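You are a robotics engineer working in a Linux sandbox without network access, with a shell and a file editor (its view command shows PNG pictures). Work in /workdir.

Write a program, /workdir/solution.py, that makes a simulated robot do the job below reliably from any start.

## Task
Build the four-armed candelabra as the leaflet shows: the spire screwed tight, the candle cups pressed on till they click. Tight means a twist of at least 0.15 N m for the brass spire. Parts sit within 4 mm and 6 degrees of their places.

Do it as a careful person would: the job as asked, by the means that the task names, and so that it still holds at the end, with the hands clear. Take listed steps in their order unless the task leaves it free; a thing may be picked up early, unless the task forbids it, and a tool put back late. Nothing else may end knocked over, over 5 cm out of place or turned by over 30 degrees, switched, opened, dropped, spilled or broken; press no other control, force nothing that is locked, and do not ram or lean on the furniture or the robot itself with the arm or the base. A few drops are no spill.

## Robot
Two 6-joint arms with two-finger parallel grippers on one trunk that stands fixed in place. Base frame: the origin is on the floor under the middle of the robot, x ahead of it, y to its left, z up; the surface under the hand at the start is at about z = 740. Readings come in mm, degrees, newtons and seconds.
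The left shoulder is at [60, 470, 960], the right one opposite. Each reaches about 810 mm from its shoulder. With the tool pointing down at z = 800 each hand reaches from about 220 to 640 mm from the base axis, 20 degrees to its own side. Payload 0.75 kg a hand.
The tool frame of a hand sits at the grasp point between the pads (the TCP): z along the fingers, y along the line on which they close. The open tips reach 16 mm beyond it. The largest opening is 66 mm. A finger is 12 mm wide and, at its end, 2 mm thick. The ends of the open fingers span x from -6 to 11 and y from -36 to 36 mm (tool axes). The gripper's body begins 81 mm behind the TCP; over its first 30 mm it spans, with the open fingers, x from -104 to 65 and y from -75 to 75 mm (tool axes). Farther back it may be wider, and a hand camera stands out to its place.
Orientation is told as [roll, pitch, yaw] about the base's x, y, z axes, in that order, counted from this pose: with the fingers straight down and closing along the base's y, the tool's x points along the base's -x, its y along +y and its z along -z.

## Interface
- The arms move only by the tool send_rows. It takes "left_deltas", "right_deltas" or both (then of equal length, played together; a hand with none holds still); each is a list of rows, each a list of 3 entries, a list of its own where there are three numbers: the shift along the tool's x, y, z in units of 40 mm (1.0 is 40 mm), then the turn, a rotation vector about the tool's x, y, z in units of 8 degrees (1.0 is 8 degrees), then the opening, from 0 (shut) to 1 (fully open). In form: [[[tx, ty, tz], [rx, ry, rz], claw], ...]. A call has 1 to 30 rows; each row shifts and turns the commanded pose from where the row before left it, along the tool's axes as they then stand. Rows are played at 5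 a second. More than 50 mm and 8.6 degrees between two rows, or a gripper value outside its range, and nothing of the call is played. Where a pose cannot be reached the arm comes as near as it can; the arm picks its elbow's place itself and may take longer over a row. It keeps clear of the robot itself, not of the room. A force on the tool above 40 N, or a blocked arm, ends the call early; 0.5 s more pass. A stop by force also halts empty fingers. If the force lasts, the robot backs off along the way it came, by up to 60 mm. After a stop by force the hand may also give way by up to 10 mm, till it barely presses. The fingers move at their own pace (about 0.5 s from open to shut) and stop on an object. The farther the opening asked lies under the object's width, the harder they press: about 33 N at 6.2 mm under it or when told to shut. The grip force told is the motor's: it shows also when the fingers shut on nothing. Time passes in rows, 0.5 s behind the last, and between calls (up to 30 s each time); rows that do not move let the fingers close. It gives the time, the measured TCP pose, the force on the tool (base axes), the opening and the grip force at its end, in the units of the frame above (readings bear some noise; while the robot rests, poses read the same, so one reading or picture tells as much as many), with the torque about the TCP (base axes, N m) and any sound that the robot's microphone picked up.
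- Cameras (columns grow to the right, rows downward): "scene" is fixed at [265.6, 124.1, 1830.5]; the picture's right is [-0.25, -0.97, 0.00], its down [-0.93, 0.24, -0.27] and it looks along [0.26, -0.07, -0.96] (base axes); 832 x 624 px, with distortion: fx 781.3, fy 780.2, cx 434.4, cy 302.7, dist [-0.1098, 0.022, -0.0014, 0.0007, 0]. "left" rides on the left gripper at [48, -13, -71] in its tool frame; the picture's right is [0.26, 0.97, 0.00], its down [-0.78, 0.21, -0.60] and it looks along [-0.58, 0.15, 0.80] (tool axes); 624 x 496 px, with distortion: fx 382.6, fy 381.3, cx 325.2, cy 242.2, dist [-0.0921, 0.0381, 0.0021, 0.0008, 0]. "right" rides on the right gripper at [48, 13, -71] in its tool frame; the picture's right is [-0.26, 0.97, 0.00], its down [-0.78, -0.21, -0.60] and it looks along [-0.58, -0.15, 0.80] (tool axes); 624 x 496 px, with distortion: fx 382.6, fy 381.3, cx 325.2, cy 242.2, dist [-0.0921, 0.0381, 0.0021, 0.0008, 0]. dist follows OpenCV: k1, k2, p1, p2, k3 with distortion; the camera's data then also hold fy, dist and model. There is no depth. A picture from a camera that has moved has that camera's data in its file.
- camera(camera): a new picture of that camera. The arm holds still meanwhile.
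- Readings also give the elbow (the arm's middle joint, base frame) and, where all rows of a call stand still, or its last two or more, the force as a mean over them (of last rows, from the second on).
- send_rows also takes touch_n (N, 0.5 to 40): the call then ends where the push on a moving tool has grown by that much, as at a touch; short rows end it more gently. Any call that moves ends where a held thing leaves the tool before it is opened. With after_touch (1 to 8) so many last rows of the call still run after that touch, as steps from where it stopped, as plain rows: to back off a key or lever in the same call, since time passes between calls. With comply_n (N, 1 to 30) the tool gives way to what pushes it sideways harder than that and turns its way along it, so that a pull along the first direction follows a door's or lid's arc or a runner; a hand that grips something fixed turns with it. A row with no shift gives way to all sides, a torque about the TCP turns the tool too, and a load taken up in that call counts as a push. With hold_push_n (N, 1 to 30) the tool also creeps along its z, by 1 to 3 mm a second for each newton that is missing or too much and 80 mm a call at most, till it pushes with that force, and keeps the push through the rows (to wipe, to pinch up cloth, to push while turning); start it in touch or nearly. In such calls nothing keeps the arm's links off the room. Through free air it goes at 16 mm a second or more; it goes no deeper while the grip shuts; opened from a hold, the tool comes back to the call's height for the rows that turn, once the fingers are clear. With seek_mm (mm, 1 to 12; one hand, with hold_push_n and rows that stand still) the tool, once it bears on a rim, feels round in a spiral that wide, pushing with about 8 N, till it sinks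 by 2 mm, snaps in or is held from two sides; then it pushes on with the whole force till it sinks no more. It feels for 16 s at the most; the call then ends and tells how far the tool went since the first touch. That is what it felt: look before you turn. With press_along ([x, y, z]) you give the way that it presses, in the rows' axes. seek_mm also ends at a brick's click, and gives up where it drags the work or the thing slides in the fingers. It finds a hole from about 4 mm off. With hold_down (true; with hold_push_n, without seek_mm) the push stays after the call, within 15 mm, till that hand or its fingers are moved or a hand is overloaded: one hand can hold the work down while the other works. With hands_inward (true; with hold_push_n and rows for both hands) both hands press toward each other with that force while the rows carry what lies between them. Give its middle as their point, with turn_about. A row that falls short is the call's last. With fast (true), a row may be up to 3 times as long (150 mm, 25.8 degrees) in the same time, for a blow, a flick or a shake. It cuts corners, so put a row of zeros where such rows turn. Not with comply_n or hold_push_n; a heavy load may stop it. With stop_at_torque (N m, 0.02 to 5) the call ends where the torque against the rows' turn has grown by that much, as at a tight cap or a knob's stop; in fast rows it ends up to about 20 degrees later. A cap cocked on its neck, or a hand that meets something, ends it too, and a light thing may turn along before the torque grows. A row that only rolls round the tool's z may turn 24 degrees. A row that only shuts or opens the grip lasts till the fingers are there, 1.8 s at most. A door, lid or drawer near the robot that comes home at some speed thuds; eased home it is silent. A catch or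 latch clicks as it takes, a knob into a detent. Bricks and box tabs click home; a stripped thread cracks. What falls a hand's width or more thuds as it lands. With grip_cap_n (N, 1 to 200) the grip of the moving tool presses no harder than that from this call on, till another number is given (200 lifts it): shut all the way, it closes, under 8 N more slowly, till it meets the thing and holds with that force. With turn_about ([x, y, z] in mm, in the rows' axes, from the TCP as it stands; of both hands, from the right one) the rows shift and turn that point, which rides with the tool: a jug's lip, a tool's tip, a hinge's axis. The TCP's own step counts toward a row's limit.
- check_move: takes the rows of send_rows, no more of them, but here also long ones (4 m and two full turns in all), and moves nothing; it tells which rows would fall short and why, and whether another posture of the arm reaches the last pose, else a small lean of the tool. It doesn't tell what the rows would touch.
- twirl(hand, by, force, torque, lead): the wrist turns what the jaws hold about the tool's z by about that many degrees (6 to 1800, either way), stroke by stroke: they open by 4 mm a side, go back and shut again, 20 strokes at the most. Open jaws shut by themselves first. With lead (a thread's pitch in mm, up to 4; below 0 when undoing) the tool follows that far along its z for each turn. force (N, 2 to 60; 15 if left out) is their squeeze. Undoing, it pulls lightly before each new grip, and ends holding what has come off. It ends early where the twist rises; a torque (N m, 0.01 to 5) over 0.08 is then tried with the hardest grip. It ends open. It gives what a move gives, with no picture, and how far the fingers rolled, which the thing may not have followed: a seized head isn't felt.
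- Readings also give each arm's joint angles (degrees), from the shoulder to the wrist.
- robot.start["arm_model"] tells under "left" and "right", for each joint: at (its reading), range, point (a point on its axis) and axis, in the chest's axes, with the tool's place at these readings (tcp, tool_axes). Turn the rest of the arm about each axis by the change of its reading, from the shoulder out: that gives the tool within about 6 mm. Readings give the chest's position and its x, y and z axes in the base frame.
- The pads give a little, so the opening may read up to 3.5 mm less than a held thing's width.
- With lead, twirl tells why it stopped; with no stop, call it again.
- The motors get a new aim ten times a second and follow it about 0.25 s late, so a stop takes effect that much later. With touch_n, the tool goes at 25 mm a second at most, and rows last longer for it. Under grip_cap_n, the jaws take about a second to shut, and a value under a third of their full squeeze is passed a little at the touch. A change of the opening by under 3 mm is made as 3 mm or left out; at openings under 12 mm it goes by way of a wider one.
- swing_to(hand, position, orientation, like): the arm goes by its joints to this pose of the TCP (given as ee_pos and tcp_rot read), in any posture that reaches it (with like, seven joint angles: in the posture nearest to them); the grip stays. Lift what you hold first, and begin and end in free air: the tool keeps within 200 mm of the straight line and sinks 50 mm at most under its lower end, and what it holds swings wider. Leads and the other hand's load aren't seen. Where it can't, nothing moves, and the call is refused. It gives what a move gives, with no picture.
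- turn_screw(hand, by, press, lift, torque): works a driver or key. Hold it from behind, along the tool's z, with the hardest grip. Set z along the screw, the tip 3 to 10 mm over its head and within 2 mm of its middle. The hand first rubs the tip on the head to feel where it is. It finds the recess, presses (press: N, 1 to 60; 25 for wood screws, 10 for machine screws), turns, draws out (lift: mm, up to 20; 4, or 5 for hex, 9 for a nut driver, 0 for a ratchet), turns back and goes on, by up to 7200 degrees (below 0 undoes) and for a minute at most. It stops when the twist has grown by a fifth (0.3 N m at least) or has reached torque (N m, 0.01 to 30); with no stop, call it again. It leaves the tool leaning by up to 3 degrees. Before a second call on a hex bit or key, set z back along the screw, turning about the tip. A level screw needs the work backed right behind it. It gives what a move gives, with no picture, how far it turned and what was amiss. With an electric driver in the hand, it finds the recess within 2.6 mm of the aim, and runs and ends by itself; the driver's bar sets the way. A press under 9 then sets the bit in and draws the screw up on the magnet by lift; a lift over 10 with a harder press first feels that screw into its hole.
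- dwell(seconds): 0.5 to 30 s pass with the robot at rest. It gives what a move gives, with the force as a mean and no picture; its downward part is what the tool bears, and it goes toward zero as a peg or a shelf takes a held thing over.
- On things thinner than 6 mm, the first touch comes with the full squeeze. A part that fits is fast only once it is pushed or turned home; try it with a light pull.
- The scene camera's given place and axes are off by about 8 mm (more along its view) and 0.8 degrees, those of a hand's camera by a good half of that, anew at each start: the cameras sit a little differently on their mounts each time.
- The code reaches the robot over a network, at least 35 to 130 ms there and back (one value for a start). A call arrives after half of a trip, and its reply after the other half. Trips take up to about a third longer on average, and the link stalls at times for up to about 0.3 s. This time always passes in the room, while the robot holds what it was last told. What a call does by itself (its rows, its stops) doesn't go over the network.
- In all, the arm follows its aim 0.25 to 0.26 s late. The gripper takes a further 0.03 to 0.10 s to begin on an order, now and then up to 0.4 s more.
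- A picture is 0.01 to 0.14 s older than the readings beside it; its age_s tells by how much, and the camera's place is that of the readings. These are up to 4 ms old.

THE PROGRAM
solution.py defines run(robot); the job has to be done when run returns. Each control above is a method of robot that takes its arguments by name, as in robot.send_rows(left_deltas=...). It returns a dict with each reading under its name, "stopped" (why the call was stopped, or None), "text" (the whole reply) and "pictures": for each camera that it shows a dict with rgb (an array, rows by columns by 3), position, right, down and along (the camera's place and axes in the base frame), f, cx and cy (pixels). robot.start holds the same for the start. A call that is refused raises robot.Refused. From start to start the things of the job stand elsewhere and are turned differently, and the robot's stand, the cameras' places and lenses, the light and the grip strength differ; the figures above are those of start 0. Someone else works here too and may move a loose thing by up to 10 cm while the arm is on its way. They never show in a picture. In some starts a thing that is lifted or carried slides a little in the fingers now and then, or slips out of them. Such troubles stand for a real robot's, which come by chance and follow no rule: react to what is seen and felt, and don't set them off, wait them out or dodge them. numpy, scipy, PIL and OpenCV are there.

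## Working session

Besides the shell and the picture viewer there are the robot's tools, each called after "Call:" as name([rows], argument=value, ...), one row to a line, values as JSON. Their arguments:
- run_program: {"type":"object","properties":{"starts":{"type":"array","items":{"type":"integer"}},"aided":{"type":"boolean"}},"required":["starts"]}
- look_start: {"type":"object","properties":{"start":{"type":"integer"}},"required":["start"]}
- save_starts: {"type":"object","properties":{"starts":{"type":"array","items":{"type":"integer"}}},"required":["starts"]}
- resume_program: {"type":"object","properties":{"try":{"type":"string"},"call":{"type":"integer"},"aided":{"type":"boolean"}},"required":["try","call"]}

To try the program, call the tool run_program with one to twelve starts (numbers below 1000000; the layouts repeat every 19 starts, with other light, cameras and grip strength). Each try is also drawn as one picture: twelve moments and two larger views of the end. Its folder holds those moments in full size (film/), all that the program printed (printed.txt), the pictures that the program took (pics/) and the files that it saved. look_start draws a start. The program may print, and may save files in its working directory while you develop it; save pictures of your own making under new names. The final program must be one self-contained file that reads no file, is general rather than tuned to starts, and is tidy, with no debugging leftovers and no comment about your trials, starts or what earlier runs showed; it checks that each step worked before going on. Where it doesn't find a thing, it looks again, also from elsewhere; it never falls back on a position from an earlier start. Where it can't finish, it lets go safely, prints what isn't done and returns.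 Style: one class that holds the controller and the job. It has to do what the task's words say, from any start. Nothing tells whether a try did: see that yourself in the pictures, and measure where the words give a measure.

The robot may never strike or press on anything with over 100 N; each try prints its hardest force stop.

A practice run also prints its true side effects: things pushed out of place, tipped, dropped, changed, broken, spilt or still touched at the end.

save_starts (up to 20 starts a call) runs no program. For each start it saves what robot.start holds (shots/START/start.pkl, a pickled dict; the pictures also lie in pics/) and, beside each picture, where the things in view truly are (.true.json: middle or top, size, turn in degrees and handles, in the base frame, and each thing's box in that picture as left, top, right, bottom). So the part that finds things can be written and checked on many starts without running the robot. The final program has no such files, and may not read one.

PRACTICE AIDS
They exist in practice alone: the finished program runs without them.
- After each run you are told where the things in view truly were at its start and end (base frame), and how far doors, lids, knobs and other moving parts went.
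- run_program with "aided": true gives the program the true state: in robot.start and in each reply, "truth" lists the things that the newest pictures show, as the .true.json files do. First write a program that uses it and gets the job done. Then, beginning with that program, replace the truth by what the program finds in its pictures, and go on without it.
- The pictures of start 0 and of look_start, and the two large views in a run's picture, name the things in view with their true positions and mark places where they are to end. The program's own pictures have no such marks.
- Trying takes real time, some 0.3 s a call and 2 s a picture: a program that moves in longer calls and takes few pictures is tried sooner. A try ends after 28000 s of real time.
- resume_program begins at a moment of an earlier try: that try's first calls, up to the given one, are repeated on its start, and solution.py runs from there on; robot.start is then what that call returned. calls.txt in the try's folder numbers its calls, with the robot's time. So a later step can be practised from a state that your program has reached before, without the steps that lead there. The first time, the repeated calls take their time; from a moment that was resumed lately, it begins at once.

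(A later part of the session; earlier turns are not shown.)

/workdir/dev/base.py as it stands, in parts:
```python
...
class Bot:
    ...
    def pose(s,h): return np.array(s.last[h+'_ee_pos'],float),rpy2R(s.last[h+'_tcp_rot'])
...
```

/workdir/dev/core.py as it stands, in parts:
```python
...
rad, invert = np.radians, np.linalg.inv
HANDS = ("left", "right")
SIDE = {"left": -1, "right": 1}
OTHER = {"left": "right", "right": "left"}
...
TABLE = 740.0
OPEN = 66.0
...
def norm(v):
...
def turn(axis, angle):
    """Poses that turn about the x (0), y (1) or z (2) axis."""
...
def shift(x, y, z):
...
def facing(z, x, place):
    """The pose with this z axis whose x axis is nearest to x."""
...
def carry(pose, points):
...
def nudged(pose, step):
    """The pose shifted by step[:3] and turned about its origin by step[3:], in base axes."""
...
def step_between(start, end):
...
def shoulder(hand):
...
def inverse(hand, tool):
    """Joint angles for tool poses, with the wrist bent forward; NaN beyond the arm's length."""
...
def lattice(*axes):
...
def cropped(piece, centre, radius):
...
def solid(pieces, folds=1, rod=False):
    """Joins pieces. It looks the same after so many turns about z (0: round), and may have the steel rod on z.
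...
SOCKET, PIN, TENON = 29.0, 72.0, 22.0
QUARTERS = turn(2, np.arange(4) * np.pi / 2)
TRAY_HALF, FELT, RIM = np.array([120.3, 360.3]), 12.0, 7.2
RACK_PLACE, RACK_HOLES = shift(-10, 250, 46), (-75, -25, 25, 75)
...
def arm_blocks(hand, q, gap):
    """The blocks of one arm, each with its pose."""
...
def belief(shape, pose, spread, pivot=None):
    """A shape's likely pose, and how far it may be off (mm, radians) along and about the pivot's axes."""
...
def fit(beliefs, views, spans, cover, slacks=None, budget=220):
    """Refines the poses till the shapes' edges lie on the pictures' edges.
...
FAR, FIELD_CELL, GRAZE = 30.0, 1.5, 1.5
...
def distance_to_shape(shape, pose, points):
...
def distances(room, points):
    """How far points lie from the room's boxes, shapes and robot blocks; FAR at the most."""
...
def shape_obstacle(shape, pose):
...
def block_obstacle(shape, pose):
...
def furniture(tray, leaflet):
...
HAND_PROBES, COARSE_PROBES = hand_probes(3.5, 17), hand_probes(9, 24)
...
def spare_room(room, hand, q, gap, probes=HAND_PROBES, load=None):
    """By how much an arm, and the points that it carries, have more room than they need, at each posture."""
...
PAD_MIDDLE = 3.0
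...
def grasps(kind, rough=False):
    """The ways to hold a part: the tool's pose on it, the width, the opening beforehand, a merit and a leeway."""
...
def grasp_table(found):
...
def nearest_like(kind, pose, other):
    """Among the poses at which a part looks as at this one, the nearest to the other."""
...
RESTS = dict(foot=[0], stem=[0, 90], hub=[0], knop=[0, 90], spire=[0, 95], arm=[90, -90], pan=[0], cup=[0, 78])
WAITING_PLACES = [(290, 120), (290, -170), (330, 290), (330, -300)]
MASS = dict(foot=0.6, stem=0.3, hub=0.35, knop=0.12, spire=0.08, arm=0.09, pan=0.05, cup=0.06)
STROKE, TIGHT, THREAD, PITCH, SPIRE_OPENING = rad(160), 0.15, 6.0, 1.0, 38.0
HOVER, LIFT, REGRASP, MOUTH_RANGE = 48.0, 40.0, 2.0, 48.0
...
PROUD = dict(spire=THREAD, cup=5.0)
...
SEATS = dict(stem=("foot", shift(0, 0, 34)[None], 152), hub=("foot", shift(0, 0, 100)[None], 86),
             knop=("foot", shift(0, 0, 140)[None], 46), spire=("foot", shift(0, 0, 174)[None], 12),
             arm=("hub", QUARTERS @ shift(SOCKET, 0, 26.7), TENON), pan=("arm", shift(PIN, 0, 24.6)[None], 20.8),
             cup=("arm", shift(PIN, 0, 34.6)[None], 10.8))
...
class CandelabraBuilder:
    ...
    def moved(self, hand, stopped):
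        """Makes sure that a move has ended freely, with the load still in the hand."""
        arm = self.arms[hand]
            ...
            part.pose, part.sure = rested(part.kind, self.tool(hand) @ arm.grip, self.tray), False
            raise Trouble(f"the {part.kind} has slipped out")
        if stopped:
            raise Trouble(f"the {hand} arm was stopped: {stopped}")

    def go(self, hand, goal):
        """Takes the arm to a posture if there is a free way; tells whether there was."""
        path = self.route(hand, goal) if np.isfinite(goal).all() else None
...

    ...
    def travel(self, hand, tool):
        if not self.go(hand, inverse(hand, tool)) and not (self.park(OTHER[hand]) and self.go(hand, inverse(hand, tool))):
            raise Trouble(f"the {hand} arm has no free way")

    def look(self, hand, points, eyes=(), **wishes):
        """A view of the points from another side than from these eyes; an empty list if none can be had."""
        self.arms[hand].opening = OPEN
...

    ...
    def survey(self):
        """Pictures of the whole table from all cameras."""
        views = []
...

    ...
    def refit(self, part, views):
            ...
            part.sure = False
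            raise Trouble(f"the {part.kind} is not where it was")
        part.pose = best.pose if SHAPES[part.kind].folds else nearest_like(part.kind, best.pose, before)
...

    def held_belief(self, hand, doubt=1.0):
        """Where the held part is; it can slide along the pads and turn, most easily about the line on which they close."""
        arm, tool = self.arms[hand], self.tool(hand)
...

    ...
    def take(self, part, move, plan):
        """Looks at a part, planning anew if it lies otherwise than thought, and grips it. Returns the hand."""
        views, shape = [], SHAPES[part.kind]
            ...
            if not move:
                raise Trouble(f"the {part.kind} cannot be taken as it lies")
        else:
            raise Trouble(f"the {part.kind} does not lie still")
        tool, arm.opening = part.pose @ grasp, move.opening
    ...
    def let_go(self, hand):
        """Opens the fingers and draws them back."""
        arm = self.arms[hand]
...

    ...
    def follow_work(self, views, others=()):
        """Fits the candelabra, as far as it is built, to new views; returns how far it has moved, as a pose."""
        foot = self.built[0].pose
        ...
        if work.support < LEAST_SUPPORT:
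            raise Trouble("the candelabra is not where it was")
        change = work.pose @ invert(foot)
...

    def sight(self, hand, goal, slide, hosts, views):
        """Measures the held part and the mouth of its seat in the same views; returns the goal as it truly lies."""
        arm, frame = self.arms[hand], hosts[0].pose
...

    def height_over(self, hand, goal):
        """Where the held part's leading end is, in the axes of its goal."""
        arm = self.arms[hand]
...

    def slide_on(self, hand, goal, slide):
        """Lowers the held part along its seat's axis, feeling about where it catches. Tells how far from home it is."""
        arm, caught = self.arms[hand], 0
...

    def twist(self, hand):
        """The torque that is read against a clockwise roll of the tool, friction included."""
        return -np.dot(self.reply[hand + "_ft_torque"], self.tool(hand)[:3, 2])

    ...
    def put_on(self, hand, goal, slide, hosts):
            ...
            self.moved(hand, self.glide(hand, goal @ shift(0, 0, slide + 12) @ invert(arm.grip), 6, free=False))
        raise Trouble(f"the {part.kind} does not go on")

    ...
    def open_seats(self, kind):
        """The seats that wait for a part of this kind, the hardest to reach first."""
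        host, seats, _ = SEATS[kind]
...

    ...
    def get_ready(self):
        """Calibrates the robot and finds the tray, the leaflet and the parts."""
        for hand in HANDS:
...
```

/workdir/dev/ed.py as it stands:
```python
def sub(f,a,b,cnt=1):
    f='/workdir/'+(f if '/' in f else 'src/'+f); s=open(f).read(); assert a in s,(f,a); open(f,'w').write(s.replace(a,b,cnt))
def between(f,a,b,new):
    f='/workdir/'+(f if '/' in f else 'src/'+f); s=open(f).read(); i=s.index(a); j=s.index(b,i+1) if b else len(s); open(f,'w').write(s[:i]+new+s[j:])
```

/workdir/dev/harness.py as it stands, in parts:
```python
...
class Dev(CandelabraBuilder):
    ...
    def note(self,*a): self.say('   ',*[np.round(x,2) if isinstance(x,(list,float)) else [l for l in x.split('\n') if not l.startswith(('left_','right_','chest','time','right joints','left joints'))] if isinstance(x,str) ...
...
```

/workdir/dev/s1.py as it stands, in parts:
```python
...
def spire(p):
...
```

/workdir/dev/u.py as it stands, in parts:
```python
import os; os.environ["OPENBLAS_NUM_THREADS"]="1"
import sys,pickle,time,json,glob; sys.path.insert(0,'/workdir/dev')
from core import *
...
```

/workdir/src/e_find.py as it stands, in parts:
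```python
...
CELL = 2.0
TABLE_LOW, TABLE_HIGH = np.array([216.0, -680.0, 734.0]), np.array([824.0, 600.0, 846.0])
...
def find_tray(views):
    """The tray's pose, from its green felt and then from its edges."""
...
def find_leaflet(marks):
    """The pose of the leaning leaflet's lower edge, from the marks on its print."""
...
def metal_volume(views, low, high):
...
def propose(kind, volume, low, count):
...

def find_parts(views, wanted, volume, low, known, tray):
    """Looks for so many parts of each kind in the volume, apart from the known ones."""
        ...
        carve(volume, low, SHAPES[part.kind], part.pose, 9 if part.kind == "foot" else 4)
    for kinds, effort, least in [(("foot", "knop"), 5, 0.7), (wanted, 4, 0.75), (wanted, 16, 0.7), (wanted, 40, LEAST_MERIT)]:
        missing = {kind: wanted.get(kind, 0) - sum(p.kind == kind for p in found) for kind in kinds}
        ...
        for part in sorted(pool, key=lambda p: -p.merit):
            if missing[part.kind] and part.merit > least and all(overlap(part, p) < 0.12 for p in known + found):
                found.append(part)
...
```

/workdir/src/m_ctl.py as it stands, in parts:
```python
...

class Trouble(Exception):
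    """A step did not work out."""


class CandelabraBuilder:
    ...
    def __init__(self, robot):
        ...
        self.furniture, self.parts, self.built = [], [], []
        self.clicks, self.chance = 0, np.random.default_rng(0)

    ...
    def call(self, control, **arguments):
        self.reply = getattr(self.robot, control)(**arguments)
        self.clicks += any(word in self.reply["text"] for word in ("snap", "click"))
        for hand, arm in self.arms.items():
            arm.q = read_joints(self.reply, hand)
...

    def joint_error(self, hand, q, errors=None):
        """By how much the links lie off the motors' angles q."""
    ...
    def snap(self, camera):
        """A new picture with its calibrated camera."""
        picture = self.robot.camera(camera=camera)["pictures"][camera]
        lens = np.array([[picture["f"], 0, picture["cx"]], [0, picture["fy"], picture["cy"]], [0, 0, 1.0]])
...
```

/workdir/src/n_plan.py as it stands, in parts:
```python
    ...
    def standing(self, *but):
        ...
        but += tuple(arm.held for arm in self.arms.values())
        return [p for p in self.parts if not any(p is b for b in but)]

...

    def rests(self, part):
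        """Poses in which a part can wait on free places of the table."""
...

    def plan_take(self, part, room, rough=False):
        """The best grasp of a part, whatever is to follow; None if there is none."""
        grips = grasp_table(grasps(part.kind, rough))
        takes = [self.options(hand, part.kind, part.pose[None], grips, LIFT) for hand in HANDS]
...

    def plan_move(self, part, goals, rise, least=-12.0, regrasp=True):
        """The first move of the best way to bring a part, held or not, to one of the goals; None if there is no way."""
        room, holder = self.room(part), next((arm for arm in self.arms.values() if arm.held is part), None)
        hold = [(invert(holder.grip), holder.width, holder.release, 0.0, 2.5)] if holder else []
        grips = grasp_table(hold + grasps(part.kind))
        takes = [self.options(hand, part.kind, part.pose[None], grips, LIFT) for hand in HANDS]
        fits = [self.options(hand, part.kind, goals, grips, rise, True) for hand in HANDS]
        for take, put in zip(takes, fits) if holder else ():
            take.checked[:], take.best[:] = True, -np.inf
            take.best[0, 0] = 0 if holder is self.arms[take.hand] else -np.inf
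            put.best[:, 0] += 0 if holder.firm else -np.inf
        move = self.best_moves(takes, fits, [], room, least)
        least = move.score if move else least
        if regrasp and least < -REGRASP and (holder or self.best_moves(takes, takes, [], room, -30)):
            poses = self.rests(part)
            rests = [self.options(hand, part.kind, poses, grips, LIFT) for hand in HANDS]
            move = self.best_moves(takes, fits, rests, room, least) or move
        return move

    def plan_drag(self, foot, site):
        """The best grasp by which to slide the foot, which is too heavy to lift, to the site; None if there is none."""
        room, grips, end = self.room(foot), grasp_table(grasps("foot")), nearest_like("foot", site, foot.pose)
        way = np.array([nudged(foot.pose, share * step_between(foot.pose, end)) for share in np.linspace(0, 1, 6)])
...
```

View /workdir/view/a.png

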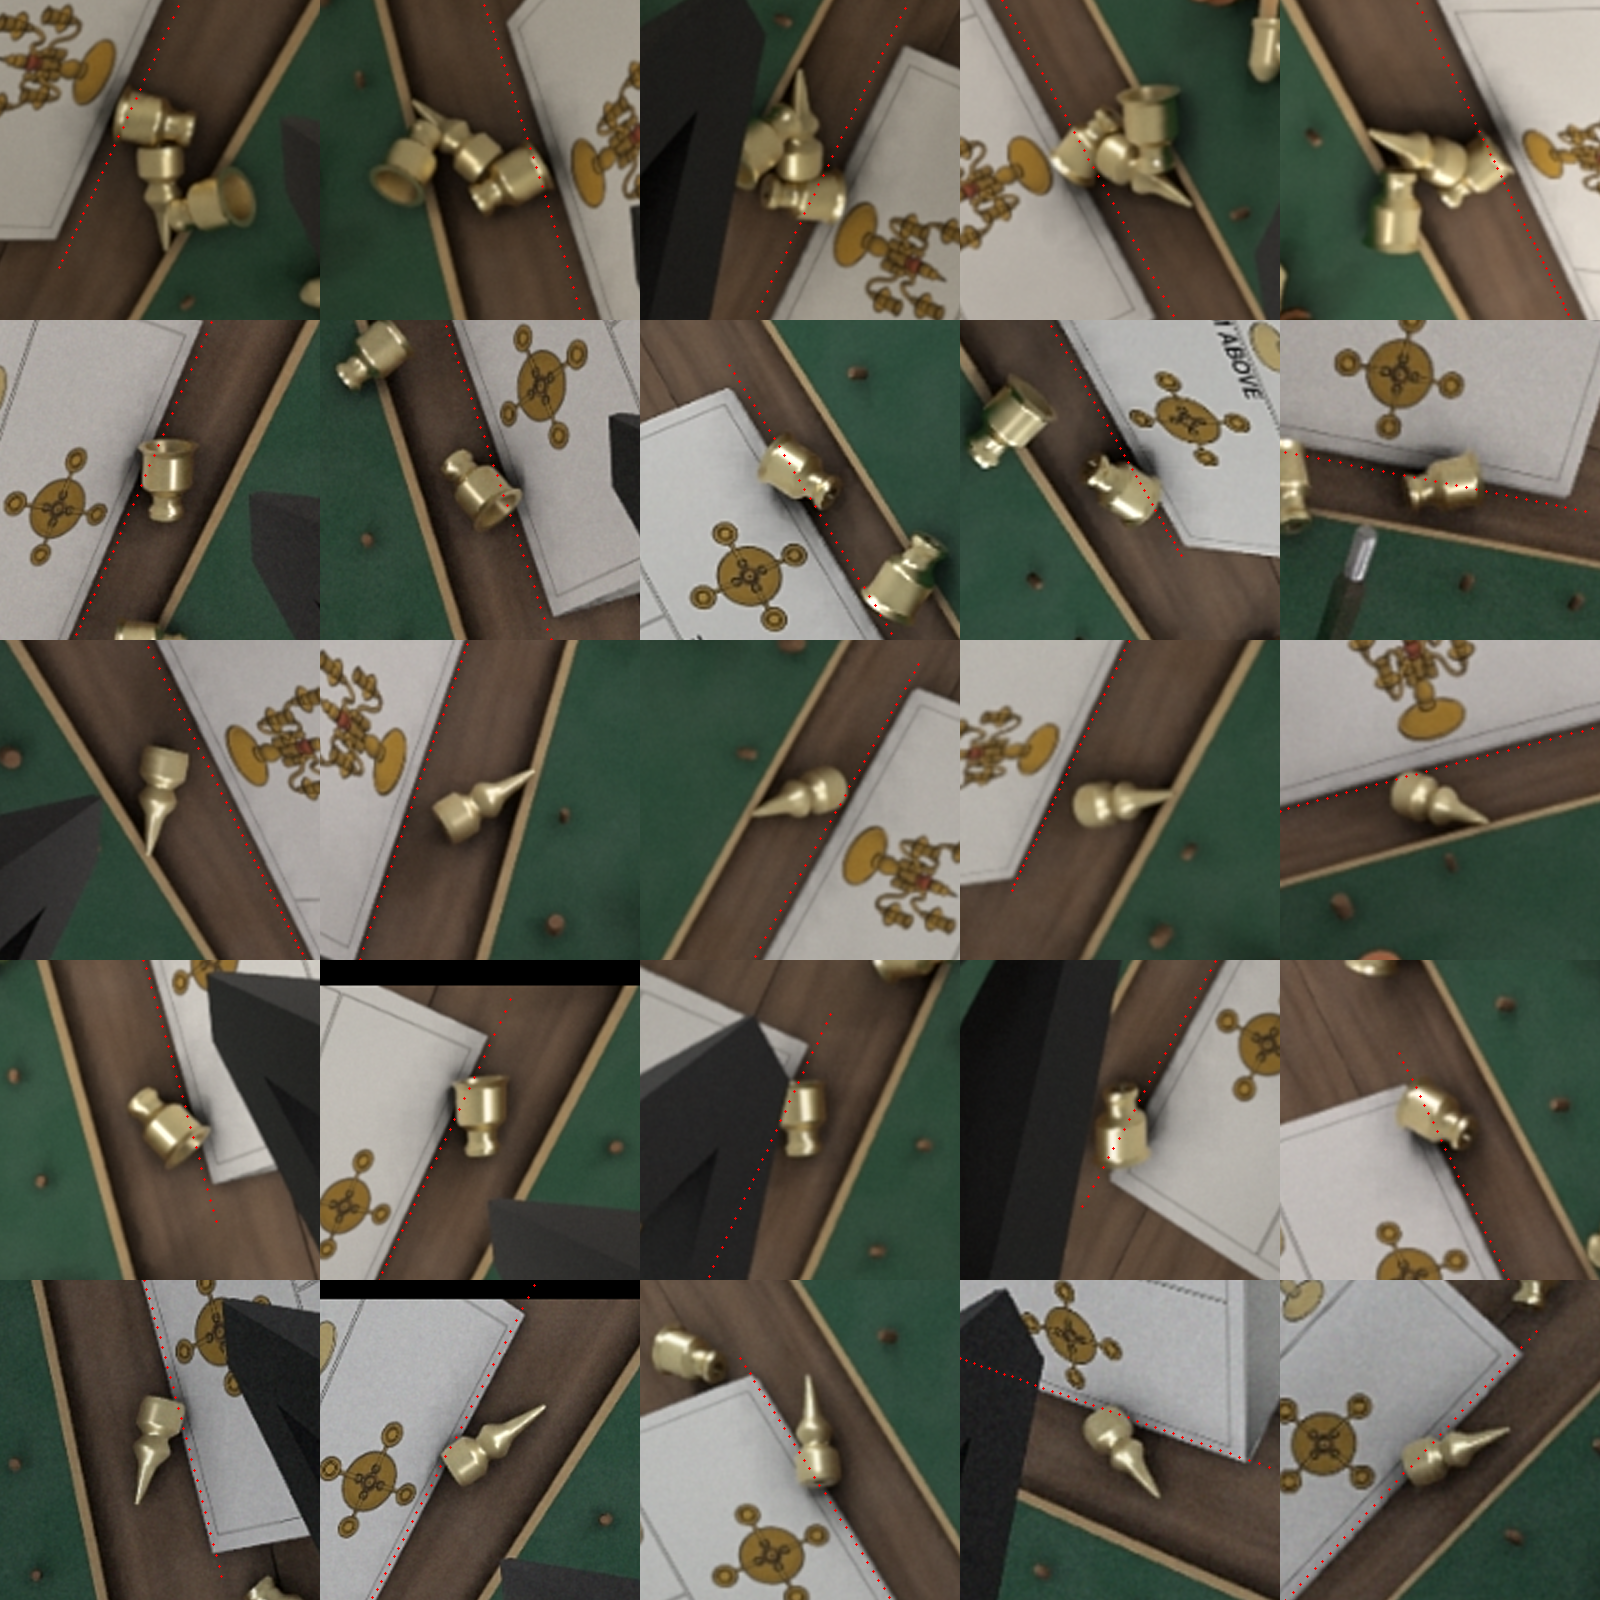

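```bash
cd /workdir && cp -r src /workdir/dev/src_bak1 && cat > src/o_job.py <<'EOF'
    # ------------------------------------------------------------ going and looking

    def moved(self, hand, stopped):
        """Makes sure that a move has ended freely, with the load still in the hand."""
        arm = self.arms[hand]
        if arm.held and self.gap(hand) < 0.6 * arm.width - 2:
            part, arm.held, arm.load = arm.held, None, 0.0
            part.pose = rested(part.kind, self.tool(hand) @ arm.grip, self.tray)
            self.lose(part, "has slipped out")
        if stopped:
            self.doubt = EVERYTHING
            raise Trouble(f"the {hand} arm was stopped: {stopped}")

    def lose(self, part, how):
        part.sure, part.failures, self.doubt = False, part.failures + 1, max(self.doubt, SOMETHING)
        raise Trouble(f"the {part.kind} {how}")

    def go(self, hand, goal):
        """Takes the arm to a posture if there is a free way; tells whether there was."""
        path = self.route(hand, goal) if np.isfinite(goal).all() else None
        if path is not None:
            self.moved(hand, self.sweep(hand, path))
        return path is not None

    def park(self, hand):
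        return np.abs(self.joints(hand) - PARK).max() < 0.1 or self.go(hand, PARK)

    def travel(self, hand, tool):
        if not self.go(hand, inverse(hand, tool)) and not (self.park(OTHER[hand]) and self.go(hand, inverse(hand, tool))):
            raise Trouble(f"the {hand} arm has no free way")

    def look(self, hand, points, eyes=(), **wishes):
        """A view of the points from another side than from these eyes; an empty list if none can be had."""
        for q in self.viewpoints(hand, points, eyes, **wishes):
            self.arms[hand].opening = OPEN
            if self.go(hand, q):
                return [self.snap(hand)]
        return []

    def eye(self, hand, tool):
        return (tool @ self.mount(hand))[:3, 3]

    def survey(self):
        """Pictures of the whole table from all cameras."""
        views = []
        for hand in HANDS:
            self.park(OTHER[hand])
            self.arms[hand].opening = OPEN
            for q in SURVEY[spare_room(self.room(), hand, SURVEY, OPEN, COARSE_PROBES) > 14]:
                views += [self.snap(hand)] if self.go(hand, q) else []
            self.park(hand)
        return [self.snap("scene")] + views

    def look_around(self, place):
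        """Pictures of a place on the table from all sides that can be reached."""
        views, points = [], place + lattice([-40, 0, 40], [-40, 0, 40], [10])
        for hand in HANDS:
            self.park(OTHER[hand])
            for _ in range(3):
                views += self.look(hand, points, [v.pose[:3, 3] for v in views], ranges=(270, 340), heights=(35, 50, 65, 80))
            self.park(hand)
        return [self.snap("scene")] + views

    # ------------------------------------------------------------ knowing where things are

    def missing(self):
        return {kind: count - sum(p.kind == kind and p.sure for p in self.parts) for kind, count in COUNT.items()}

    def metal(self, views, low=TABLE_LOW, high=TABLE_HIGH):
        """The volume of metal that the views show, without the leaflet's print."""
        volume = metal_volume(views, low, high)
        cells = np.argwhere(volume)
        x, y, z = carry(invert(self.leaflet), low + cells * CELL).T
        volume[tuple(cells[(x > 0.57 * z - 4) & (np.abs(y) < 230) | (over_floor(self.tray, low + cells * CELL) < -1)].T)] = 0
        return volume

    def search(self, views, least=LEAST_MERIT, low=TABLE_LOW, high=TABLE_HIGH):
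        """Looks for the parts whose places are not known. Returns the place of most of the metal that is left over."""
        volume, known = self.metal(views, low, high), [p for p in self.standing() if p.sure]
        for found in find_parts(views, self.missing(), volume, low, known, self.tray, least):
            missed = [p for p in self.parts if p.kind == found.kind and not p.sure]
            if missed:
                part = min(missed, key=lambda p: norm(p.pose[:3, 3] - found.pose[:3, 3]))
                part.pose, part.sure = found.pose, True
            else:
                self.parts.append(SimpleNamespace(kind=found.kind, pose=found.pose, sure=True, failures=0))
        rest = ndimage.uniform_filter(np.abs(volume).sum(2), 15)
        return np.r_[low[:2] + CELL * np.array(np.unravel_index(rest.argmax(), rest.shape)), TABLE]

    def search_near(self, place, least):
        reach = np.array([140, 140, 200])
        self.search(self.look_around(place), least, np.maximum(TABLE_LOW, place - reach), np.minimum(TABLE_HIGH, place + reach))

    def search_all(self, views):
        """Searches the whole table, and looks more closely wherever metal is left over while a part is missing."""
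        for least in (0.7, 0.62, LEAST_MERIT):
            place = self.search(views, least)
            if not any(self.missing().values()):
                break
            views += self.look_around(place)
        else:
            self.search(views)

    def take_stock(self):
        """Finds lost parts near where they were; failing that, checks every part against new views of the table."""
        for part in [p for p in self.parts if not p.sure and p.failures < 3] * (self.doubt == SOMETHING):
            if not part.sure:
                self.search_near(part.pose[:3, 3], 0.75)
        if self.doubt == EVERYTHING or not all(p.sure for p in self.parts):
            views = self.survey()
            if self.built:
                self.find_work(views)
            for part in self.loose():
                seen = judge(part.kind, part.pose, views, cover_of(self.standing(part)), self.tray, (5, 3, 2))
                part.pose, part.sure = seen.pose, seen.merit > 0.7
            self.search_all(views)
        self.parts, self.doubt = [p for p in self.parts if p.sure], NOTHING

    def refit(self, part, views):
        """Fits a loose part to new views; returns by how many mm it was off. It counts as lost if they don't show it."""
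        cover, before = cover_of(self.standing(part)), part.pose
        fits = [judge(part.kind, before, views, cover, self.tray, spans, 220) for spans in ((3, 2, 1.5), (9, 7, 5, 3, 2, 1.5))]
        best = max(fits, key=lambda p: p.merit)
        best = max([best] + [judge(part.kind, pose, views, cover, self.tray, (3, 2, 1.5), 220) for pose in look_alikes(best)[1:]],
                   key=lambda p: p.merit * (1.03 if p is best else 1))
        if min(best.merit, judge(part.kind, best.pose, views[-1:], cover, self.tray, (1.5,), 400).merit) < LEAST_MERIT / 2:
            self.lose(part, "is not where it was")
        part.pose = nearest_like(part.kind, best.pose, before)
        return norm(carry(part.pose, SHAPES[part.kind].inner) - carry(before, SHAPES[part.kind].inner)).max()

    def work_shape(self):
        return solid([moved(SHAPES[p.kind], invert(self.built[0].pose) @ p.pose) for p in self.built], rod=True)

    def move_work(self, foot):
        change = foot @ invert(self.built[0].pose)
        for part in self.built:
            part.pose = change @ part.pose
        return change

    def follow_work(self, views, others=()):
        """Fits the candelabra, as far as it is built, to new views; returns how far it has moved, as a pose."""
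        foot = self.built[0].pose
        work = belief(self.work_shape(), foot, (4, 4, 1.5, 0.004, 0.004, 0.02), foot)
        fit([work, *others], views, (8, 5, 3, 2), cover_of([]), [0.2] + [1.5] * (len(views) - 1), 400)
        if work.support < LEAST_SUPPORT:
            self.doubt = EVERYTHING
            raise Trouble("the candelabra is not where it was")
        return self.move_work(work.pose)

    def find_work(self, views):
        """Finds the candelabra in views of the whole table, wherever it has been moved."""
        foot, shape = self.built[0].pose, self.work_shape()
        places = [p[:2, 3] - foot[:2, 3] for p in propose("foot", self.metal(views), TABLE_LOW, 1)]
        guesses = [foot] + [shift(*place, 0) @ foot @ turn(2, yaw) for place in places for yaw in rad(np.arange(0, 360, 15))]
        fits = [fit([belief(shape, pose, (6, 6, 1.5, 0.004, 0.004, 0.1), pose)], best_views(views, shape, pose, 6), (10, 6, 3, 2),
                    cover_of([])) for pose in guesses]
        self.move_work(max(fits, key=lambda b: b.support * (1.25 if b is fits[0] else 1)).pose)

    def held_belief(self, hand, slip=np.zeros(6)):
        """Where the held part is; it can slide along the pads and turn, most easily about the line on which they close."""
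        arm, pads = self.arms[hand], shift(PAD_MIDDLE, 0, 8)
        pivot = self.tool(hand) @ pads
        return belief(SHAPES[arm.held.kind], pivot @ nudged(np.eye(4), slip) @ invert(pads) @ arm.grip, GRIP_SPREAD, pivot)

    def regard(self, hand, views):
        """Finds how the held part sits in the fingers, where it may have slid or swung; returns by how many mm."""
        arm, cover, before = self.arms[hand], cover_of(self.standing()), self.arms[hand].grip
        slips = [np.zeros(6), *self.chance.normal(size=(20, 6)) * GRIP_SPREAD * ([2.5, 1, 2.5, 1, 3.5, 1] if arm.firm else [3, 3, 3, 7, 4, 7])]
        fits = [fit([self.held_belief(hand, slip)], views, (7, 5, 3, 2, 1.5), cover, [0.2] + [1.5] * (len(views) - 1)) for slip in slips]
        best = max(fits, key=lambda b: b.support * min(1, b.count / (fits[0].count + 1)) * (1.25 if b is fits[0] else 1))
        arm.held.pose = best.pose
        arm.grip, points = invert(self.tool(hand)) @ best.pose, best.shape.inner
        return norm(carry(nearest_like(arm.held.kind, arm.grip, before), points) - carry(before, points)).max()

    # ------------------------------------------------------------ taking and setting down

    def grip(self, hand, opening, **options):
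        arm = self.arms[hand]
        arm.opening = opening
        return self.play(hand, self.rows_to(hand, [arm.command] * 4), **options)

    def take(self, part, move, plan):
        """Looks at a part, planning anew if it lies otherwise than thought, and grips it. Returns the hand."""
        views, shape = [], SHAPES[part.kind]
        for _ in range(4):
            hand, grasp = move.hand, invert(part.pose) @ move.start @ move.grasp
            hover = part.pose @ grasp @ shift(0, 0, -HOVER)
            self.park(OTHER[hand])
            views = views or self.look(hand, carry(part.pose, shape.inner), [self.eye(hand, hover)])
            self.arms[hand].opening = OPEN
            self.travel(hand, hover)
            views.append(self.snap(hand))
            if self.refit(part, views) < 2.5:
                break
            move = plan()
            if not move:
                raise Trouble(f"the {part.kind} cannot be taken as it lies")
        else:
            self.lose(part, "does not lie still")
        arm = self.arms[hand]
        arm.grip, arm.width, arm.release, arm.firm = invert(grasp), move.width, move.opening, move.firm
        self.close_on(hand, part)
        return hand

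    def close_on(self, hand, part):
        """Moves in on a part from just before it, and grips it."""
        arm = self.arms[hand]
        tool, arm.opening = part.pose @ invert(arm.grip), arm.release
        self.moved(hand, self.glide(hand, tool @ shift(0, 0, -24)))
        self.settle(hand, tool @ shift(0, 0, -24), 1.5, 1)
        self.moved(hand, self.glide(hand, tool, 6, free=False))
        self.grip(hand, 0)
        if not (arm.width - 4 if arm.firm else 0.45 * arm.width) < self.gap(hand) < arm.width + 3.5:
            self.grip(hand, arm.release)
            self.glide(hand, tool @ shift(0, 0, -HOVER))
            self.lose(part, "was missed by the fingers")
        arm.held, arm.load, arm.width = part, MASS[part.kind], min(arm.width, self.gap(hand) + 3)

    def lift(self, hand):
        self.moved(hand, self.glide(hand, shift(0, 0, LIFT) @ self.tool(hand), 7, free=False))
        self.regard(hand, [self.snap(hand)])

    def let_go(self, hand):
        """Opens the fingers and draws them back."""
        arm = self.arms[hand]
        part, tool = arm.held, self.tool(hand)
        part.pose, arm.held, arm.load = tool @ arm.grip, None, 0.0
        self.relax(hand)
        self.grip(hand, arm.release)
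        self.moved(hand, self.glide(hand, tool @ shift(0, 0, -HOVER), 7, free=False))

    def set_down(self, hand, pose):
        """Sets the held part down in this pose, on the table or in the rack."""
        arm = self.arms[hand]
        part = arm.held
        if part.kind == "arm" and pose[2, 2] > 0.99 and norm(pose[:2, 3] - self.rack.pose[:2, 3]) < 80:
            self.put_on(hand, pose, TENON, [self.rack])
            return self.let_go(hand)
        self.travel(hand, shift(0, 0, LIFT - 10) @ pose @ invert(arm.grip))
        self.check_grip(hand, [self.snap(hand)])
        tool = nearest_like(part.kind, pose, part.pose) @ invert(arm.grip)
        self.moved(hand, self.glide(hand, shift(0, 0, 8) @ tool, 8))
        self.moved(hand, self.glide(hand, shift(0, 0, -2.5) @ tool, 3, free=False))
        self.let_go(hand)
        part.pose = rested(part.kind, part.pose, self.tray)

    def check_grip(self, hand, views):
        if self.regard(hand, views) > 6:
            raise Trouble(f"the {self.arms[hand].held.kind} has shifted in the fingers")

    def put_aside(self, hand):
        """Sets the held part down out of the way: in a pose in which it rests or else as upright as can be."""
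        part = self.arms[hand].held
        for leans in [RESTS[part.kind]] + [[lean, -lean] for lean in range(25, 180, 25)]:
            move = self.plan_move(part, self.rests(part, leans, 180), None, -30, regrasp=False)
            if move:
                self.set_down(hand, move.end)
                return leans is RESTS[part.kind] or self.lose(part, "may have tipped")
        raise Trouble(f"the {part.kind} cannot be set down")

    # ------------------------------------------------------------ putting a part on its seat

    def sight(self, hand, goal, slide, hosts, views):
        """Measures the held part and the mouth of its seat in the same views; returns the goal as it truly lies."""
        arm, frame = self.arms[hand], hosts[0].pose
        self.check_grip(hand, views)
        held = self.held_belief(hand)
        if hosts is self.built:
            goal, frame = self.follow_work(views, [held]) @ goal, hosts[0].pose
        mouth = goal @ shift(0, 0, 0 if arm.held.kind == "arm" else slide)
        centre, cover = (invert(frame) @ mouth)[:3, 3], cover_of(self.standing())
        shape = solid([cropped(moved(SHAPES[p.kind], invert(frame) @ p.pose), centre, MOUTH_RANGE) for p in hosts],
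                      rod=hosts is self.built)
        seat = belief(shape, frame, (2, 2, 1.5, 0.015, 0.015, 0.015), mouth)
        fit([seat, held], views, (4, 2.5, 1.5, 1), cover[norm(cover - mouth[:3, 3]) > MOUTH_RANGE + 6],
            [0.2] + [1.5] * (len(views) - 1), 300)
        arm.grip = invert(self.tool(hand)) @ held.pose
        goal = seat.pose @ invert(frame) @ goal
        return goal if SHAPES[arm.held.kind].folds else nearest_like(arm.held.kind, goal, held.pose)

    def height_over(self, hand, goal):
        """Where the held part's leading end is, in the axes of its goal."""
        arm = self.arms[hand]
        end = shift(0, 0, -TENON * (arm.held.kind == "arm"))
        return (invert(goal @ end) @ self.tool(hand) @ arm.grip @ end)[:3, 3]

    def slide_on(self, hand, goal, slide):
        """Lowers the held part along its seat's axis, feeling about where it catches. Tells how far from home it is."""
        arm, caught = self.arms[hand], 0
        proud = PROUD.get(arm.held.kind, 0)
        while caught < 9:
            height = self.height_over(hand, goal)[2]
            aim = max(height - (5 if caught else 9 if height > slide - 22 else 36), proud - 3)
            angle, reach = 2.4 * caught, np.interp(caught, [1, 2, 8], [0, 1, 2.2])
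            twist = rad(dict(hub=1.8, arm=0.7).get(arm.held.kind, 0) * caught) * (-1) ** caught
            target = goal @ shift(reach * np.cos(angle), reach * np.sin(angle), aim) @ turn(2, twist)
            self.moved(hand, self.glide(hand, target @ invert(arm.grip), 3 if height - aim < 10 else 6, free=False))
            reached = self.height_over(hand, goal)[2]
            if reached < proud + 2.5 and aim < proud + 1:
                break
            caught = caught + 1 if reached > aim + 2.5 else 0
        return reached

    def press(self, hand, goal):
        """Presses the held cup down, harder and harder, till it clicks or gives way."""
        clicks = self.clicks
        for force in range(6, 22, 3):
            stopped, (x, y, z) = self.push(hand, -force * goal[:3, 2]), self.height_over(hand, goal)
            if stopped or self.clicks > clicks or np.hypot(x, y) > 7 or z < -9:
                break
        self.relax(hand)

    def put_on(self, hand, goal, slide, hosts):
        """Slides the held part onto its seat, while the other hand watches from the side. Returns the seat."""
        arm, helper, eyes, clicks = self.arms[hand], OTHER[hand], [], self.clicks
        part = arm.held
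        self.travel(hand, goal @ shift(0, 0, slide + 12) @ invert(arm.grip))
        for _ in range(2):
            way = goal @ shift(0, 0, np.linspace(0, slide, 4)) @ invert(arm.grip)
            avoid = [block_obstacle(*b) for tool in [*way, way[0] @ shift(0, 0, -HOVER)] for b in arm_blocks(hand, inverse(hand, tool), OPEN)[:7]
                     if np.isfinite(b[1]).all()]
            mouth = carry(goal, lattice([-5, 5], [-5, 5], np.array([-3, 4, 11]) + (0 if part.kind == "arm" else slide)))
            side = self.look(helper, mouth, eyes + [self.eye(hand, self.tool(hand))], heights=(8, 20, 35), avoid=avoid)
            eyes += [view.pose[:3, 3] for view in side]
            for again in range(3):
                views = [self.snap(hand)] + ([self.snap(helper) for _ in side] if again else side)
                goal = self.sight(hand, goal, slide, hosts, views)
                near = norm(self.height_over(hand, goal) - [0, 0, slide + 5]) < 3
                self.settle(hand, goal @ shift(0, 0, slide + 5) @ invert(arm.grip))
                self.moved(hand, None)
                if near:
                    break
            on = self.slide_on(hand, goal, slide) < max(0.4 * slide, PROUD.get(part.kind, 0) + 3.5)
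            if on and part.kind == "cup" and self.clicks == clicks:
                self.press(hand, goal)
            if self.clicks > clicks if part.kind == "cup" else on:
                return goal
            self.moved(hand, self.glide(hand, goal @ shift(0, 0, slide + 12) @ invert(arm.grip), 6, free=False))
        part.failures, arm.firm = part.failures + 1, False
        raise Trouble(f"the {part.kind} does not go on")

    def twist(self, hand):
        """The torque that is read against a clockwise roll of the tool, friction included."""
        return -np.dot(self.reply[hand + "_ft_torque"], self.tool(hand)[:3, 2])

    def screw(self, hand):
        """Turns the spire, which the hand holds on the rod's tip, stroke by stroke; tells whether it got tight.

        Long strokes run it down till the twist rises. Short ones then tighten it as far as the pads hold."""
        arm, friction, snug, firm, height = self.arms[hand], [], False, 0, THREAD
        self.park(OTHER[hand])
        spire, arm.held, arm.load = arm.held, None, 0.0
        for stroke in range(24):
            start, twists = SIDE[hand] * arm.q[5], []
            for step in range(1, 5) if snug else ():
                self.roll(hand, start + rad(3.5) * step)
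                twists.append(self.twist(hand) - np.mean(friction))
            snug = np.mean(twists[1:]) > TIGHT / 2 if snug else bool(self.roll(hand, STROKE, 11, stop_at_torque=0.12))
            firm += bool(twists) and np.sort(twists)[-2] > TIGHT + 0.02
            height = max(0, height - (SIDE[hand] * arm.q[5] - start) / (2 * np.pi) * PITCH)
            self.note(stroke, snug, twists, height)
            self.relax(hand)
            self.grip(hand, SPIRE_OPENING)
            self.moved(hand, self.roll(hand, rad(7) * (stroke % 3) - STROKE))
            friction.append(-self.twist(hand))
            spire.pose = self.built[0].pose @ SEATS["spire"][1][0] @ shift(0, 0, height)
            spire.pose = self.follow_work([self.snap(hand)], [belief(SHAPES["spire"], spire.pose, (3.0, 0.01))]) @ spire.pose
            tool = nearest_like("spire", spire.pose @ shift(0, 0, 19.5 - height) @ turn(0, np.pi), self.tool(hand))
            if firm == 3:
                break
            self.settle(hand, tool @ shift(-2 * snug, 0, 0), 0.7)
            self.relax(hand)
            self.grip(hand, 0)
            if self.gap(hand) < 14:
                break
        self.grip(hand, SPIRE_OPENING)
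        self.moved(hand, self.glide(hand, tool @ shift(0, 0, -HOVER - 12), 7, free=False))
        arm.grip = invert(tool) @ spire.pose
        return firm > 0

    def measure_seat(self, part, goal, views):
        """Fits a part that was put on. Returns its seat and how far from that it is, which is infinite if it isn't there."""
        fits = [belief(SHAPES[part.kind], pose, (1.5, 1.5, 4, 0.04, 0.04, 0.04)) for pose in (part.pose, goal)]
        goal = self.follow_work(views, fits[:1]) @ goal
        seen = max([fits[0], fit(fits[1:], fits[0].views, (5, 3, 2), cover_of(self.built))], key=lambda b: b.support)
        part.pose = seen.pose
        return goal, abs((invert(goal) @ seen.pose)[2, 3]) if seen.support > LEAST_SUPPORT else np.inf

    def install(self, hand, goal, slide):
        """Puts the held part on its seat, makes it fast and sees that it is home."""
        part, helper = self.arms[hand].held, OTHER[hand]
        goal = self.put_on(hand, goal, slide, self.built)
        for attempt in range(3):
            if attempt:
                self.close_on(hand, part)
                self.slide_on(hand, goal, slide)
            self.tight = self.screw(hand) if part.kind == "spire" else self.let_go(hand) or self.tight
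            views = [self.snap(hand), self.snap(helper)]
            goal, off = self.measure_seat(part, goal, views)
            if off > 2.5:
                views += self.look(helper, carry(goal, SHAPES[part.kind].inner), [v.pose[:3, 3] for v in views], heights=(8, 20, 35))
                goal, off = self.measure_seat(part, goal, views)
            if off == np.inf:
                self.lose(part, "has not stayed on its seat")
            if part.kind == "cup" or off < 2.5 and (self.tight or part.kind != "spire"):
                break
        self.faults += [f"the {part.kind} sits {off:.0f} mm off its seat"] * int(off > 4)
        part.pose = nearest_like(part.kind, goal, part.pose) if off < 4 and part.kind in ("stem", "knop", "spire") else part.pose
        self.built.append(part)

    # ------------------------------------------------------------ the steps

    def loose(self, *kinds):
        """The parts, of these kinds or of any, that are yet to be built in and whose places are known."""
        return [p for p in self.standing(self.rack, *self.built) if p.sure and p.kind in (kinds or COUNT)]

    def open_seats(self, kind):
        """The seats that wait for a part of this kind, the hardest to reach first."""
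        host, seats, _ = SEATS[kind]
        seats = [p.pose @ seat for p in self.built if p.kind == host for seat in seats]
        seats = [s for s in seats if all(p.kind != kind or norm(p.pose[:2, 3] - s[:2, 3]) > 15 for p in self.built)]
        return sorted(seats, key=lambda s: -norm(s[:3, 3] - shoulder("left" if kind == "arm" else "right")))

    def covered(self, part):
        """Whether another part lies on this one."""
        others = [shape_obstacle(SHAPES[p.kind], p.pose) for p in self.loose() if p is not part]
        rising = carry(shift(0, 0, np.arange(8, LIFT, 3)) @ part.pose, SHAPES[part.kind].cloud[:, :3])
        return np.sum(distances(others, rising).min(0) < 1) > 12

    def free_up(self, parts):
        """Takes up one of these parts, or else a neighbour, by whatever grasp there is."""
        def apart(a, b):
            return distance_to_shape(SHAPES[a.kind], a.pose, carry(b.pose, SHAPES[b.kind].cloud[:, :3])).min()
        near = [p for p in self.loose() if p.kind != "foot" and any(p is not q and apart(p, q) < FAR for q in parts)]
        for part in sorted([p for p in parts if p.kind != "foot"] + near, key=lambda p: 2 * self.covered(p) + p.failures // 2):
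            def plan():
                return self.plan_take(part, self.room(part)) or self.plan_take(part, self.room(part), rough=True)
            move = plan()
            if move:
                return self.lift(self.take(part, move, plan))
        self.doubt = EVERYTHING
        raise Trouble(f"no {parts[0].kind} can be taken")

    def stand_foot(self):
        """Clears a way for the foot, which is too heavy to lift, and slides it to the site."""
        foot = self.loose("foot")[0]
        way, blockers = np.linspace(foot.pose[:2, 3], self.site[:2, 3], 12), []
        for part in self.loose(*SEATS):
            apart = norm(carry(part.pose, SHAPES[part.kind].cloud[:, :3])[:, None, :2] - way).min(0)
            blockers += [part] * int(part.failures < 3 and (apart[-1] < 105 or apart.min() < min(68, apart[0] - 3)))
        move = None if blockers else self.plan_drag(foot, self.site)
        if not move:
            for part in blockers:
                part.failures += 1
            return self.free_up(blockers or [foot])
        hand = self.take(foot, move, lambda: self.plan_drag(foot, self.site))
        arm = self.arms[hand]
        goal = nearest_like("foot", self.site, foot.pose) @ invert(arm.grip)
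        try:
            self.moved(hand, self.glide(hand, goal, 6, free=False))
            behind = step_between(self.tool(hand), goal) * [1, 1, 0, 0, 0, 0]
            self.moved(hand, self.glide(hand, nudged(goal, np.clip(behind, -30, 30)), 6, free=False))
        finally:
            if arm.held:
                self.let_go(hand)
        views = [self.snap(hand)]
        views += self.look(OTHER[hand], carry(foot.pose, SHAPES["foot"].inner), [views[0].pose[:3, 3]], ranges=(250, 300))
        self.refit(foot, views)
        off = step_between(nearest_like("foot", self.site, foot.pose), foot.pose)
        foot.failures += 1
        if norm(off[3:5]) < rad(2.5) and (norm(off[:2]) < 18 and abs(off[5]) < rad(15) or foot.failures > 3):
            self.built.append(foot)

    def fetch(self, kind, goals, rise):
        """Takes up the part of this kind that is easiest to bring to the goal."""
        move = part = None
        for regrasp in (False, True):
            for candidate in (p for p in self.loose(kind) if not self.covered(p)):
                better = self.plan_move(candidate, goals, rise, move.score if move else -12, regrasp)
                move, part = (better, candidate) if better else (move, part)
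        if not move:
            return self.free_up(self.loose(kind))
        self.lift(self.take(part, move, lambda: self.plan_move(part, goals, rise)))

    def advance(self, kind):
        """Does the next thing that brings a part of this kind nearer to its place."""
        hand = next((hand for hand in HANDS if self.arms[hand].held), None)
        if hand and (self.doubt or self.arms[hand].held.kind != kind):
            return self.put_aside(hand)
        if self.doubt or not (hand or self.loose(kind)):
            self.doubt = self.doubt or EVERYTHING
            return self.take_stock()
        if kind == "foot":
            return self.stand_foot()
        goals, slide = np.array(self.open_seats(kind)[:1]), SEATS[kind][2]
        if not hand:
            return self.fetch(kind, goals, slide + 12)
        move = self.plan_move(self.arms[hand].held, goals, slide + 12, -30)
        if not move:
            return self.put_aside(hand)
        return self.set_down(hand, move.end) if move.goal is None else self.install(hand, move.end, slide)

    def get_ready(self):
        """Calibrates the robot and finds the tray, the leaflet and the parts."""
        for hand in HANDS:
            self.moved(hand, self.sweep(hand, [PARK]))
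        views = self.survey()
        marks = self.calibrate(views).marks
        self.tray, self.leaflet = find_tray(views), find_leaflet(marks)
        self.furniture = furniture(self.tray, self.leaflet)
        self.rack = SimpleNamespace(kind="rack", pose=self.tray @ RACK_PLACE, sure=True)
        place = (self.tray @ shift(-TRAY_HALF[0] - 88, 10 - self.tray[1, 3], 0))[:3, 3]
        self.parts, self.site = [self.rack], facing(self.tray[:3, 2], np.array([1.0, 0, 0]), place)
        self.search_all(views)

    def to_do(self):
        """How many parts of each kind are yet to be built in, in the leaflet's order."""
        left = {kind: count - sum(p.kind == kind for p in self.built) for kind, count in COUNT.items()}
        return {kind: count for kind, count in left.items() if count}

    def attempt(self, step, *arguments):
        try:
            step(*arguments)
        except (Trouble, ValueError, self.robot.Refused) as trouble:
            print(trouble)

    def build(self):
        """Does the whole job, and tells what is left undone if it cannot."""
        idle = 0
        while self.to_do() and idle < PATIENCE:
            done = len(self.built)
            self.attempt(self.get_ready) if self.site is None else self.attempt(self.advance, next(iter(self.to_do())))
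            idle = 0 if len(self.built) > done else idle + 1
        for hand in HANDS:
            for _ in range(3):
                self.attempt(self.put_aside if self.arms[hand].held else self.park, hand)
        self.faults += [f"{count} x {kind} not built in" for kind, count in self.to_do().items()]
        self.faults += ["the spire is not tight"] * (not self.tight)
        print("Not done: " + "; ".join(self.faults) if self.faults else "The candelabra is built.")
EOF
cat > src/z_run.py <<'EOF'


def run(robot):
    CandelabraBuilder(robot).build()
EOF
python3 - <<'EOF'
import sys; sys.path.insert(0,'/workdir/dev')
from ed import *
sub('m_ctl.py','''        self.clicks, self.chance = 0, np.random.default_rng(0)''','''        self.doubt, self.clicks, self.tight, self.faults = NOTHING, 0, False, []
        self.chance = np.random.default_rng(0)''')
sub('m_ctl.py','''        self.clicks += any(word in self.reply["text"] for word in ("snap", "click"))
''','''        self.listen(self.reply)
''')
sub('m_ctl.py','''    def joint_error(''','''    def listen(self, reply):
        self.clicks += any(sound in str(reply.get("heard")) for sound in ("snap", "click"))
        return reply

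    def joint_error(''')
sub('m_ctl.py','picture = self.robot.camera(camera=camera)["pictures"]','picture = self.listen(self.robot.camera(camera=camera))["pictures"]')
sub('m_ctl.py','''

class Trouble''','''# How far a held part may be from where it is thought to be, along and about the tool's axes.
GRIP_SPREAD = np.array([2, 0.5, 2, 0.04, 0.12, 0.04])
# How much is in doubt about where things are, and how many steps may pass without a part being built in.
NOTHING, SOMETHING, EVERYTHING, PATIENCE = 0, 1, 2, 30


class Trouble''')
sub('e_find.py','def find_parts(views, wanted, volume, low, known, tray):','def find_parts(views, wanted, volume, low, known, tray, least_merit):')
sub('e_find.py','[(("foot", "knop"), 5, 0.7), (wanted, 4, 0.75), (wanted, 16, 0.7), (wanted, 40, LEAST_MERIT)]','[(("foot", "knop"), 5, 0.7), (wanted, 4, 0.75), (wanted, 16, 0.7), (wanted, 40, 0)]')
sub('e_find.py','part.merit > least and','part.merit > max(least, least_merit) and')
sub('n_plan.py','''        return [p for p in self.parts if not any(p is b for b in but)]''','''        return [p for p in self.parts if p.sure and not any(p is b for b in but)]''')
between('n_plan.py','    def rests(','    def plan_take(','''    def rests(self, part, leans, away):
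        """Poses with these leans in which a part can wait on free places of the table, so far from the site."""
        shape, spots = SHAPES[part.kind], lattice(np.arange(275, 380, 15.0), np.arange(-440, 441, 20.0), [0])
        spots[:, 2] = self.floor_at(spots)
        others = [shape_obstacle(SHAPES[p.kind], p.pose) for p in self.standing(part)] + self.furniture[1:]
        ring = turn(2, np.arange(12) * np.pi / 6)[:, :3, 0] * shape.reach * 0.8
        free = distances(others, spots[:, None] + np.vstack([ring, [0, 0, 0]]) + [0, 0, 8]).min(1) > 14
        centre = self.built[0].pose if self.built else self.site
        spots = spots[free & (norm(spots[:, :2] - centre[:2, 3]) > away + shape.reach)]
        spots = np.unique([spots[norm(spots[:, :2] - wish).argmin()] for wish in WAITING_PLACES], axis=0)
        turns = [turn(2, yaw) @ turn(int(part.kind != "arm"), rad(lean)) @ shift(*-shape.middle)
                 for lean in leans for yaw in rad(np.arange(0, 360, 15) if lean else np.arange(0, 90, 15)[:1 + 2 * shape.folds])]
        poses = [rested(part.kind, shift(*spot) @ t, self.tray) for spot in spots for t in turns]
        if part.kind == "arm" and leans is RESTS["arm"]:
            room, body = self.room(part, self.rack), shape.cloud[::4, :3]
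            upright = [self.rack.pose @ shift(0, y, 0) @ way for y in RACK_HOLES for way in QUARTERS[::2]]
            poses += [pose for pose in upright if distances(room, carry(pose, body)).min() > 6]
        return np.array(poses)

    def choice_of(self, part, found):
        """A table of grasps whose merits are shuffled the more, the more often the part has given trouble."""
        grips = grasp_table(found)
        grips.merits = grips.merits + 0.25 * min(part.failures, 4) * self.chance.normal(size=len(found))
        return grips

''')
sub('n_plan.py','grips = grasp_table(grasps(part.kind, rough))','grips = self.choice_of(part, grasps(part.kind, rough))')
between('n_plan.py','    def plan_move(','    def plan_drag(','''    def plan_move(self, part, goals, rise, least=-12.0, regrasp=True):
        """The first move of the best way to bring a part, held or not, to one of the goals; None if there is no way.

        The goals are seats that it enters from the height rise, or without that places to set it down."""
        room, holder = self.room(part), next((arm for arm in self.arms.values() if arm.held is part), None)
        hold = [(invert(holder.grip), holder.width, holder.release, 0.0, 2.5)] if holder else []
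        grips = self.choice_of(part, hold + grasps(part.kind) * (regrasp or not holder))
        takes = [self.options(hand, part.kind, part.pose[None], grips, LIFT) for hand in HANDS]
        fits = [self.options(hand, part.kind, goals, grips, rise or LIFT, bool(rise)) for hand in HANDS]
        for take, put in zip(takes, fits) if holder else ():
            take.checked[:], take.best[:] = True, -np.inf
            take.best[0, 0] = 0 if holder is self.arms[take.hand] else -np.inf
            put.best[:, 0] += 0 if holder.firm or not rise else -np.inf
        move = self.best_moves(takes, fits, [], room, least)
        least = move.score if move else least
        if regrasp and least < -REGRASP and (holder or self.best_moves(takes, takes, [], room, -30)):
            poses = self.rests(part, RESTS[part.kind], 100)
            rests = [self.options(hand, part.kind, poses, grips, LIFT) for hand in HANDS]
            move = self.best_moves(takes, fits, rests, room, least) or move
        return move

''')
sub('n_plan.py','room, grips, end = self.room(foot), grasp_table(grasps("foot")),','room, grips, end = self.room(foot), self.choice_of(foot, grasps("foot")),')
EOF
grep -n "sure" src/n_plan.py; grep -n "gripped\|refit foot\|take foot" runs/017*/log.txt | head
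```

```text
7:        return [p for p in self.parts if p.sure and not any(p is b for b in but)]
1:[42] take foot [ 506. -106.  748.] right tilt 60 60 w 6.2 score 0.9 seat t=1
2:[46]   refit foot [1.04, 1.03, 1.08, 0.91, 0.98] [0.2 0.6 0.6][-0.1  0.1  4.9] low 0.3
3:[48]   refit foot [0.98, 0.99, 1.0, 0.98, 0.94] [-0.  -0.   0.1][ 0.   0.  -1.2] low 0.3
4:[51]   gripped 6.8
5:[60]   refit foot [0.88, 0.88, 0.9, 0.79, 0.86] [-0.4  0.6 -0.9][-0.8  0.2  1.5] low 0.4
9:[70]   gripped 35.4
21:[105]   gripped 24.8
35:[148]   gripped 27.5
```

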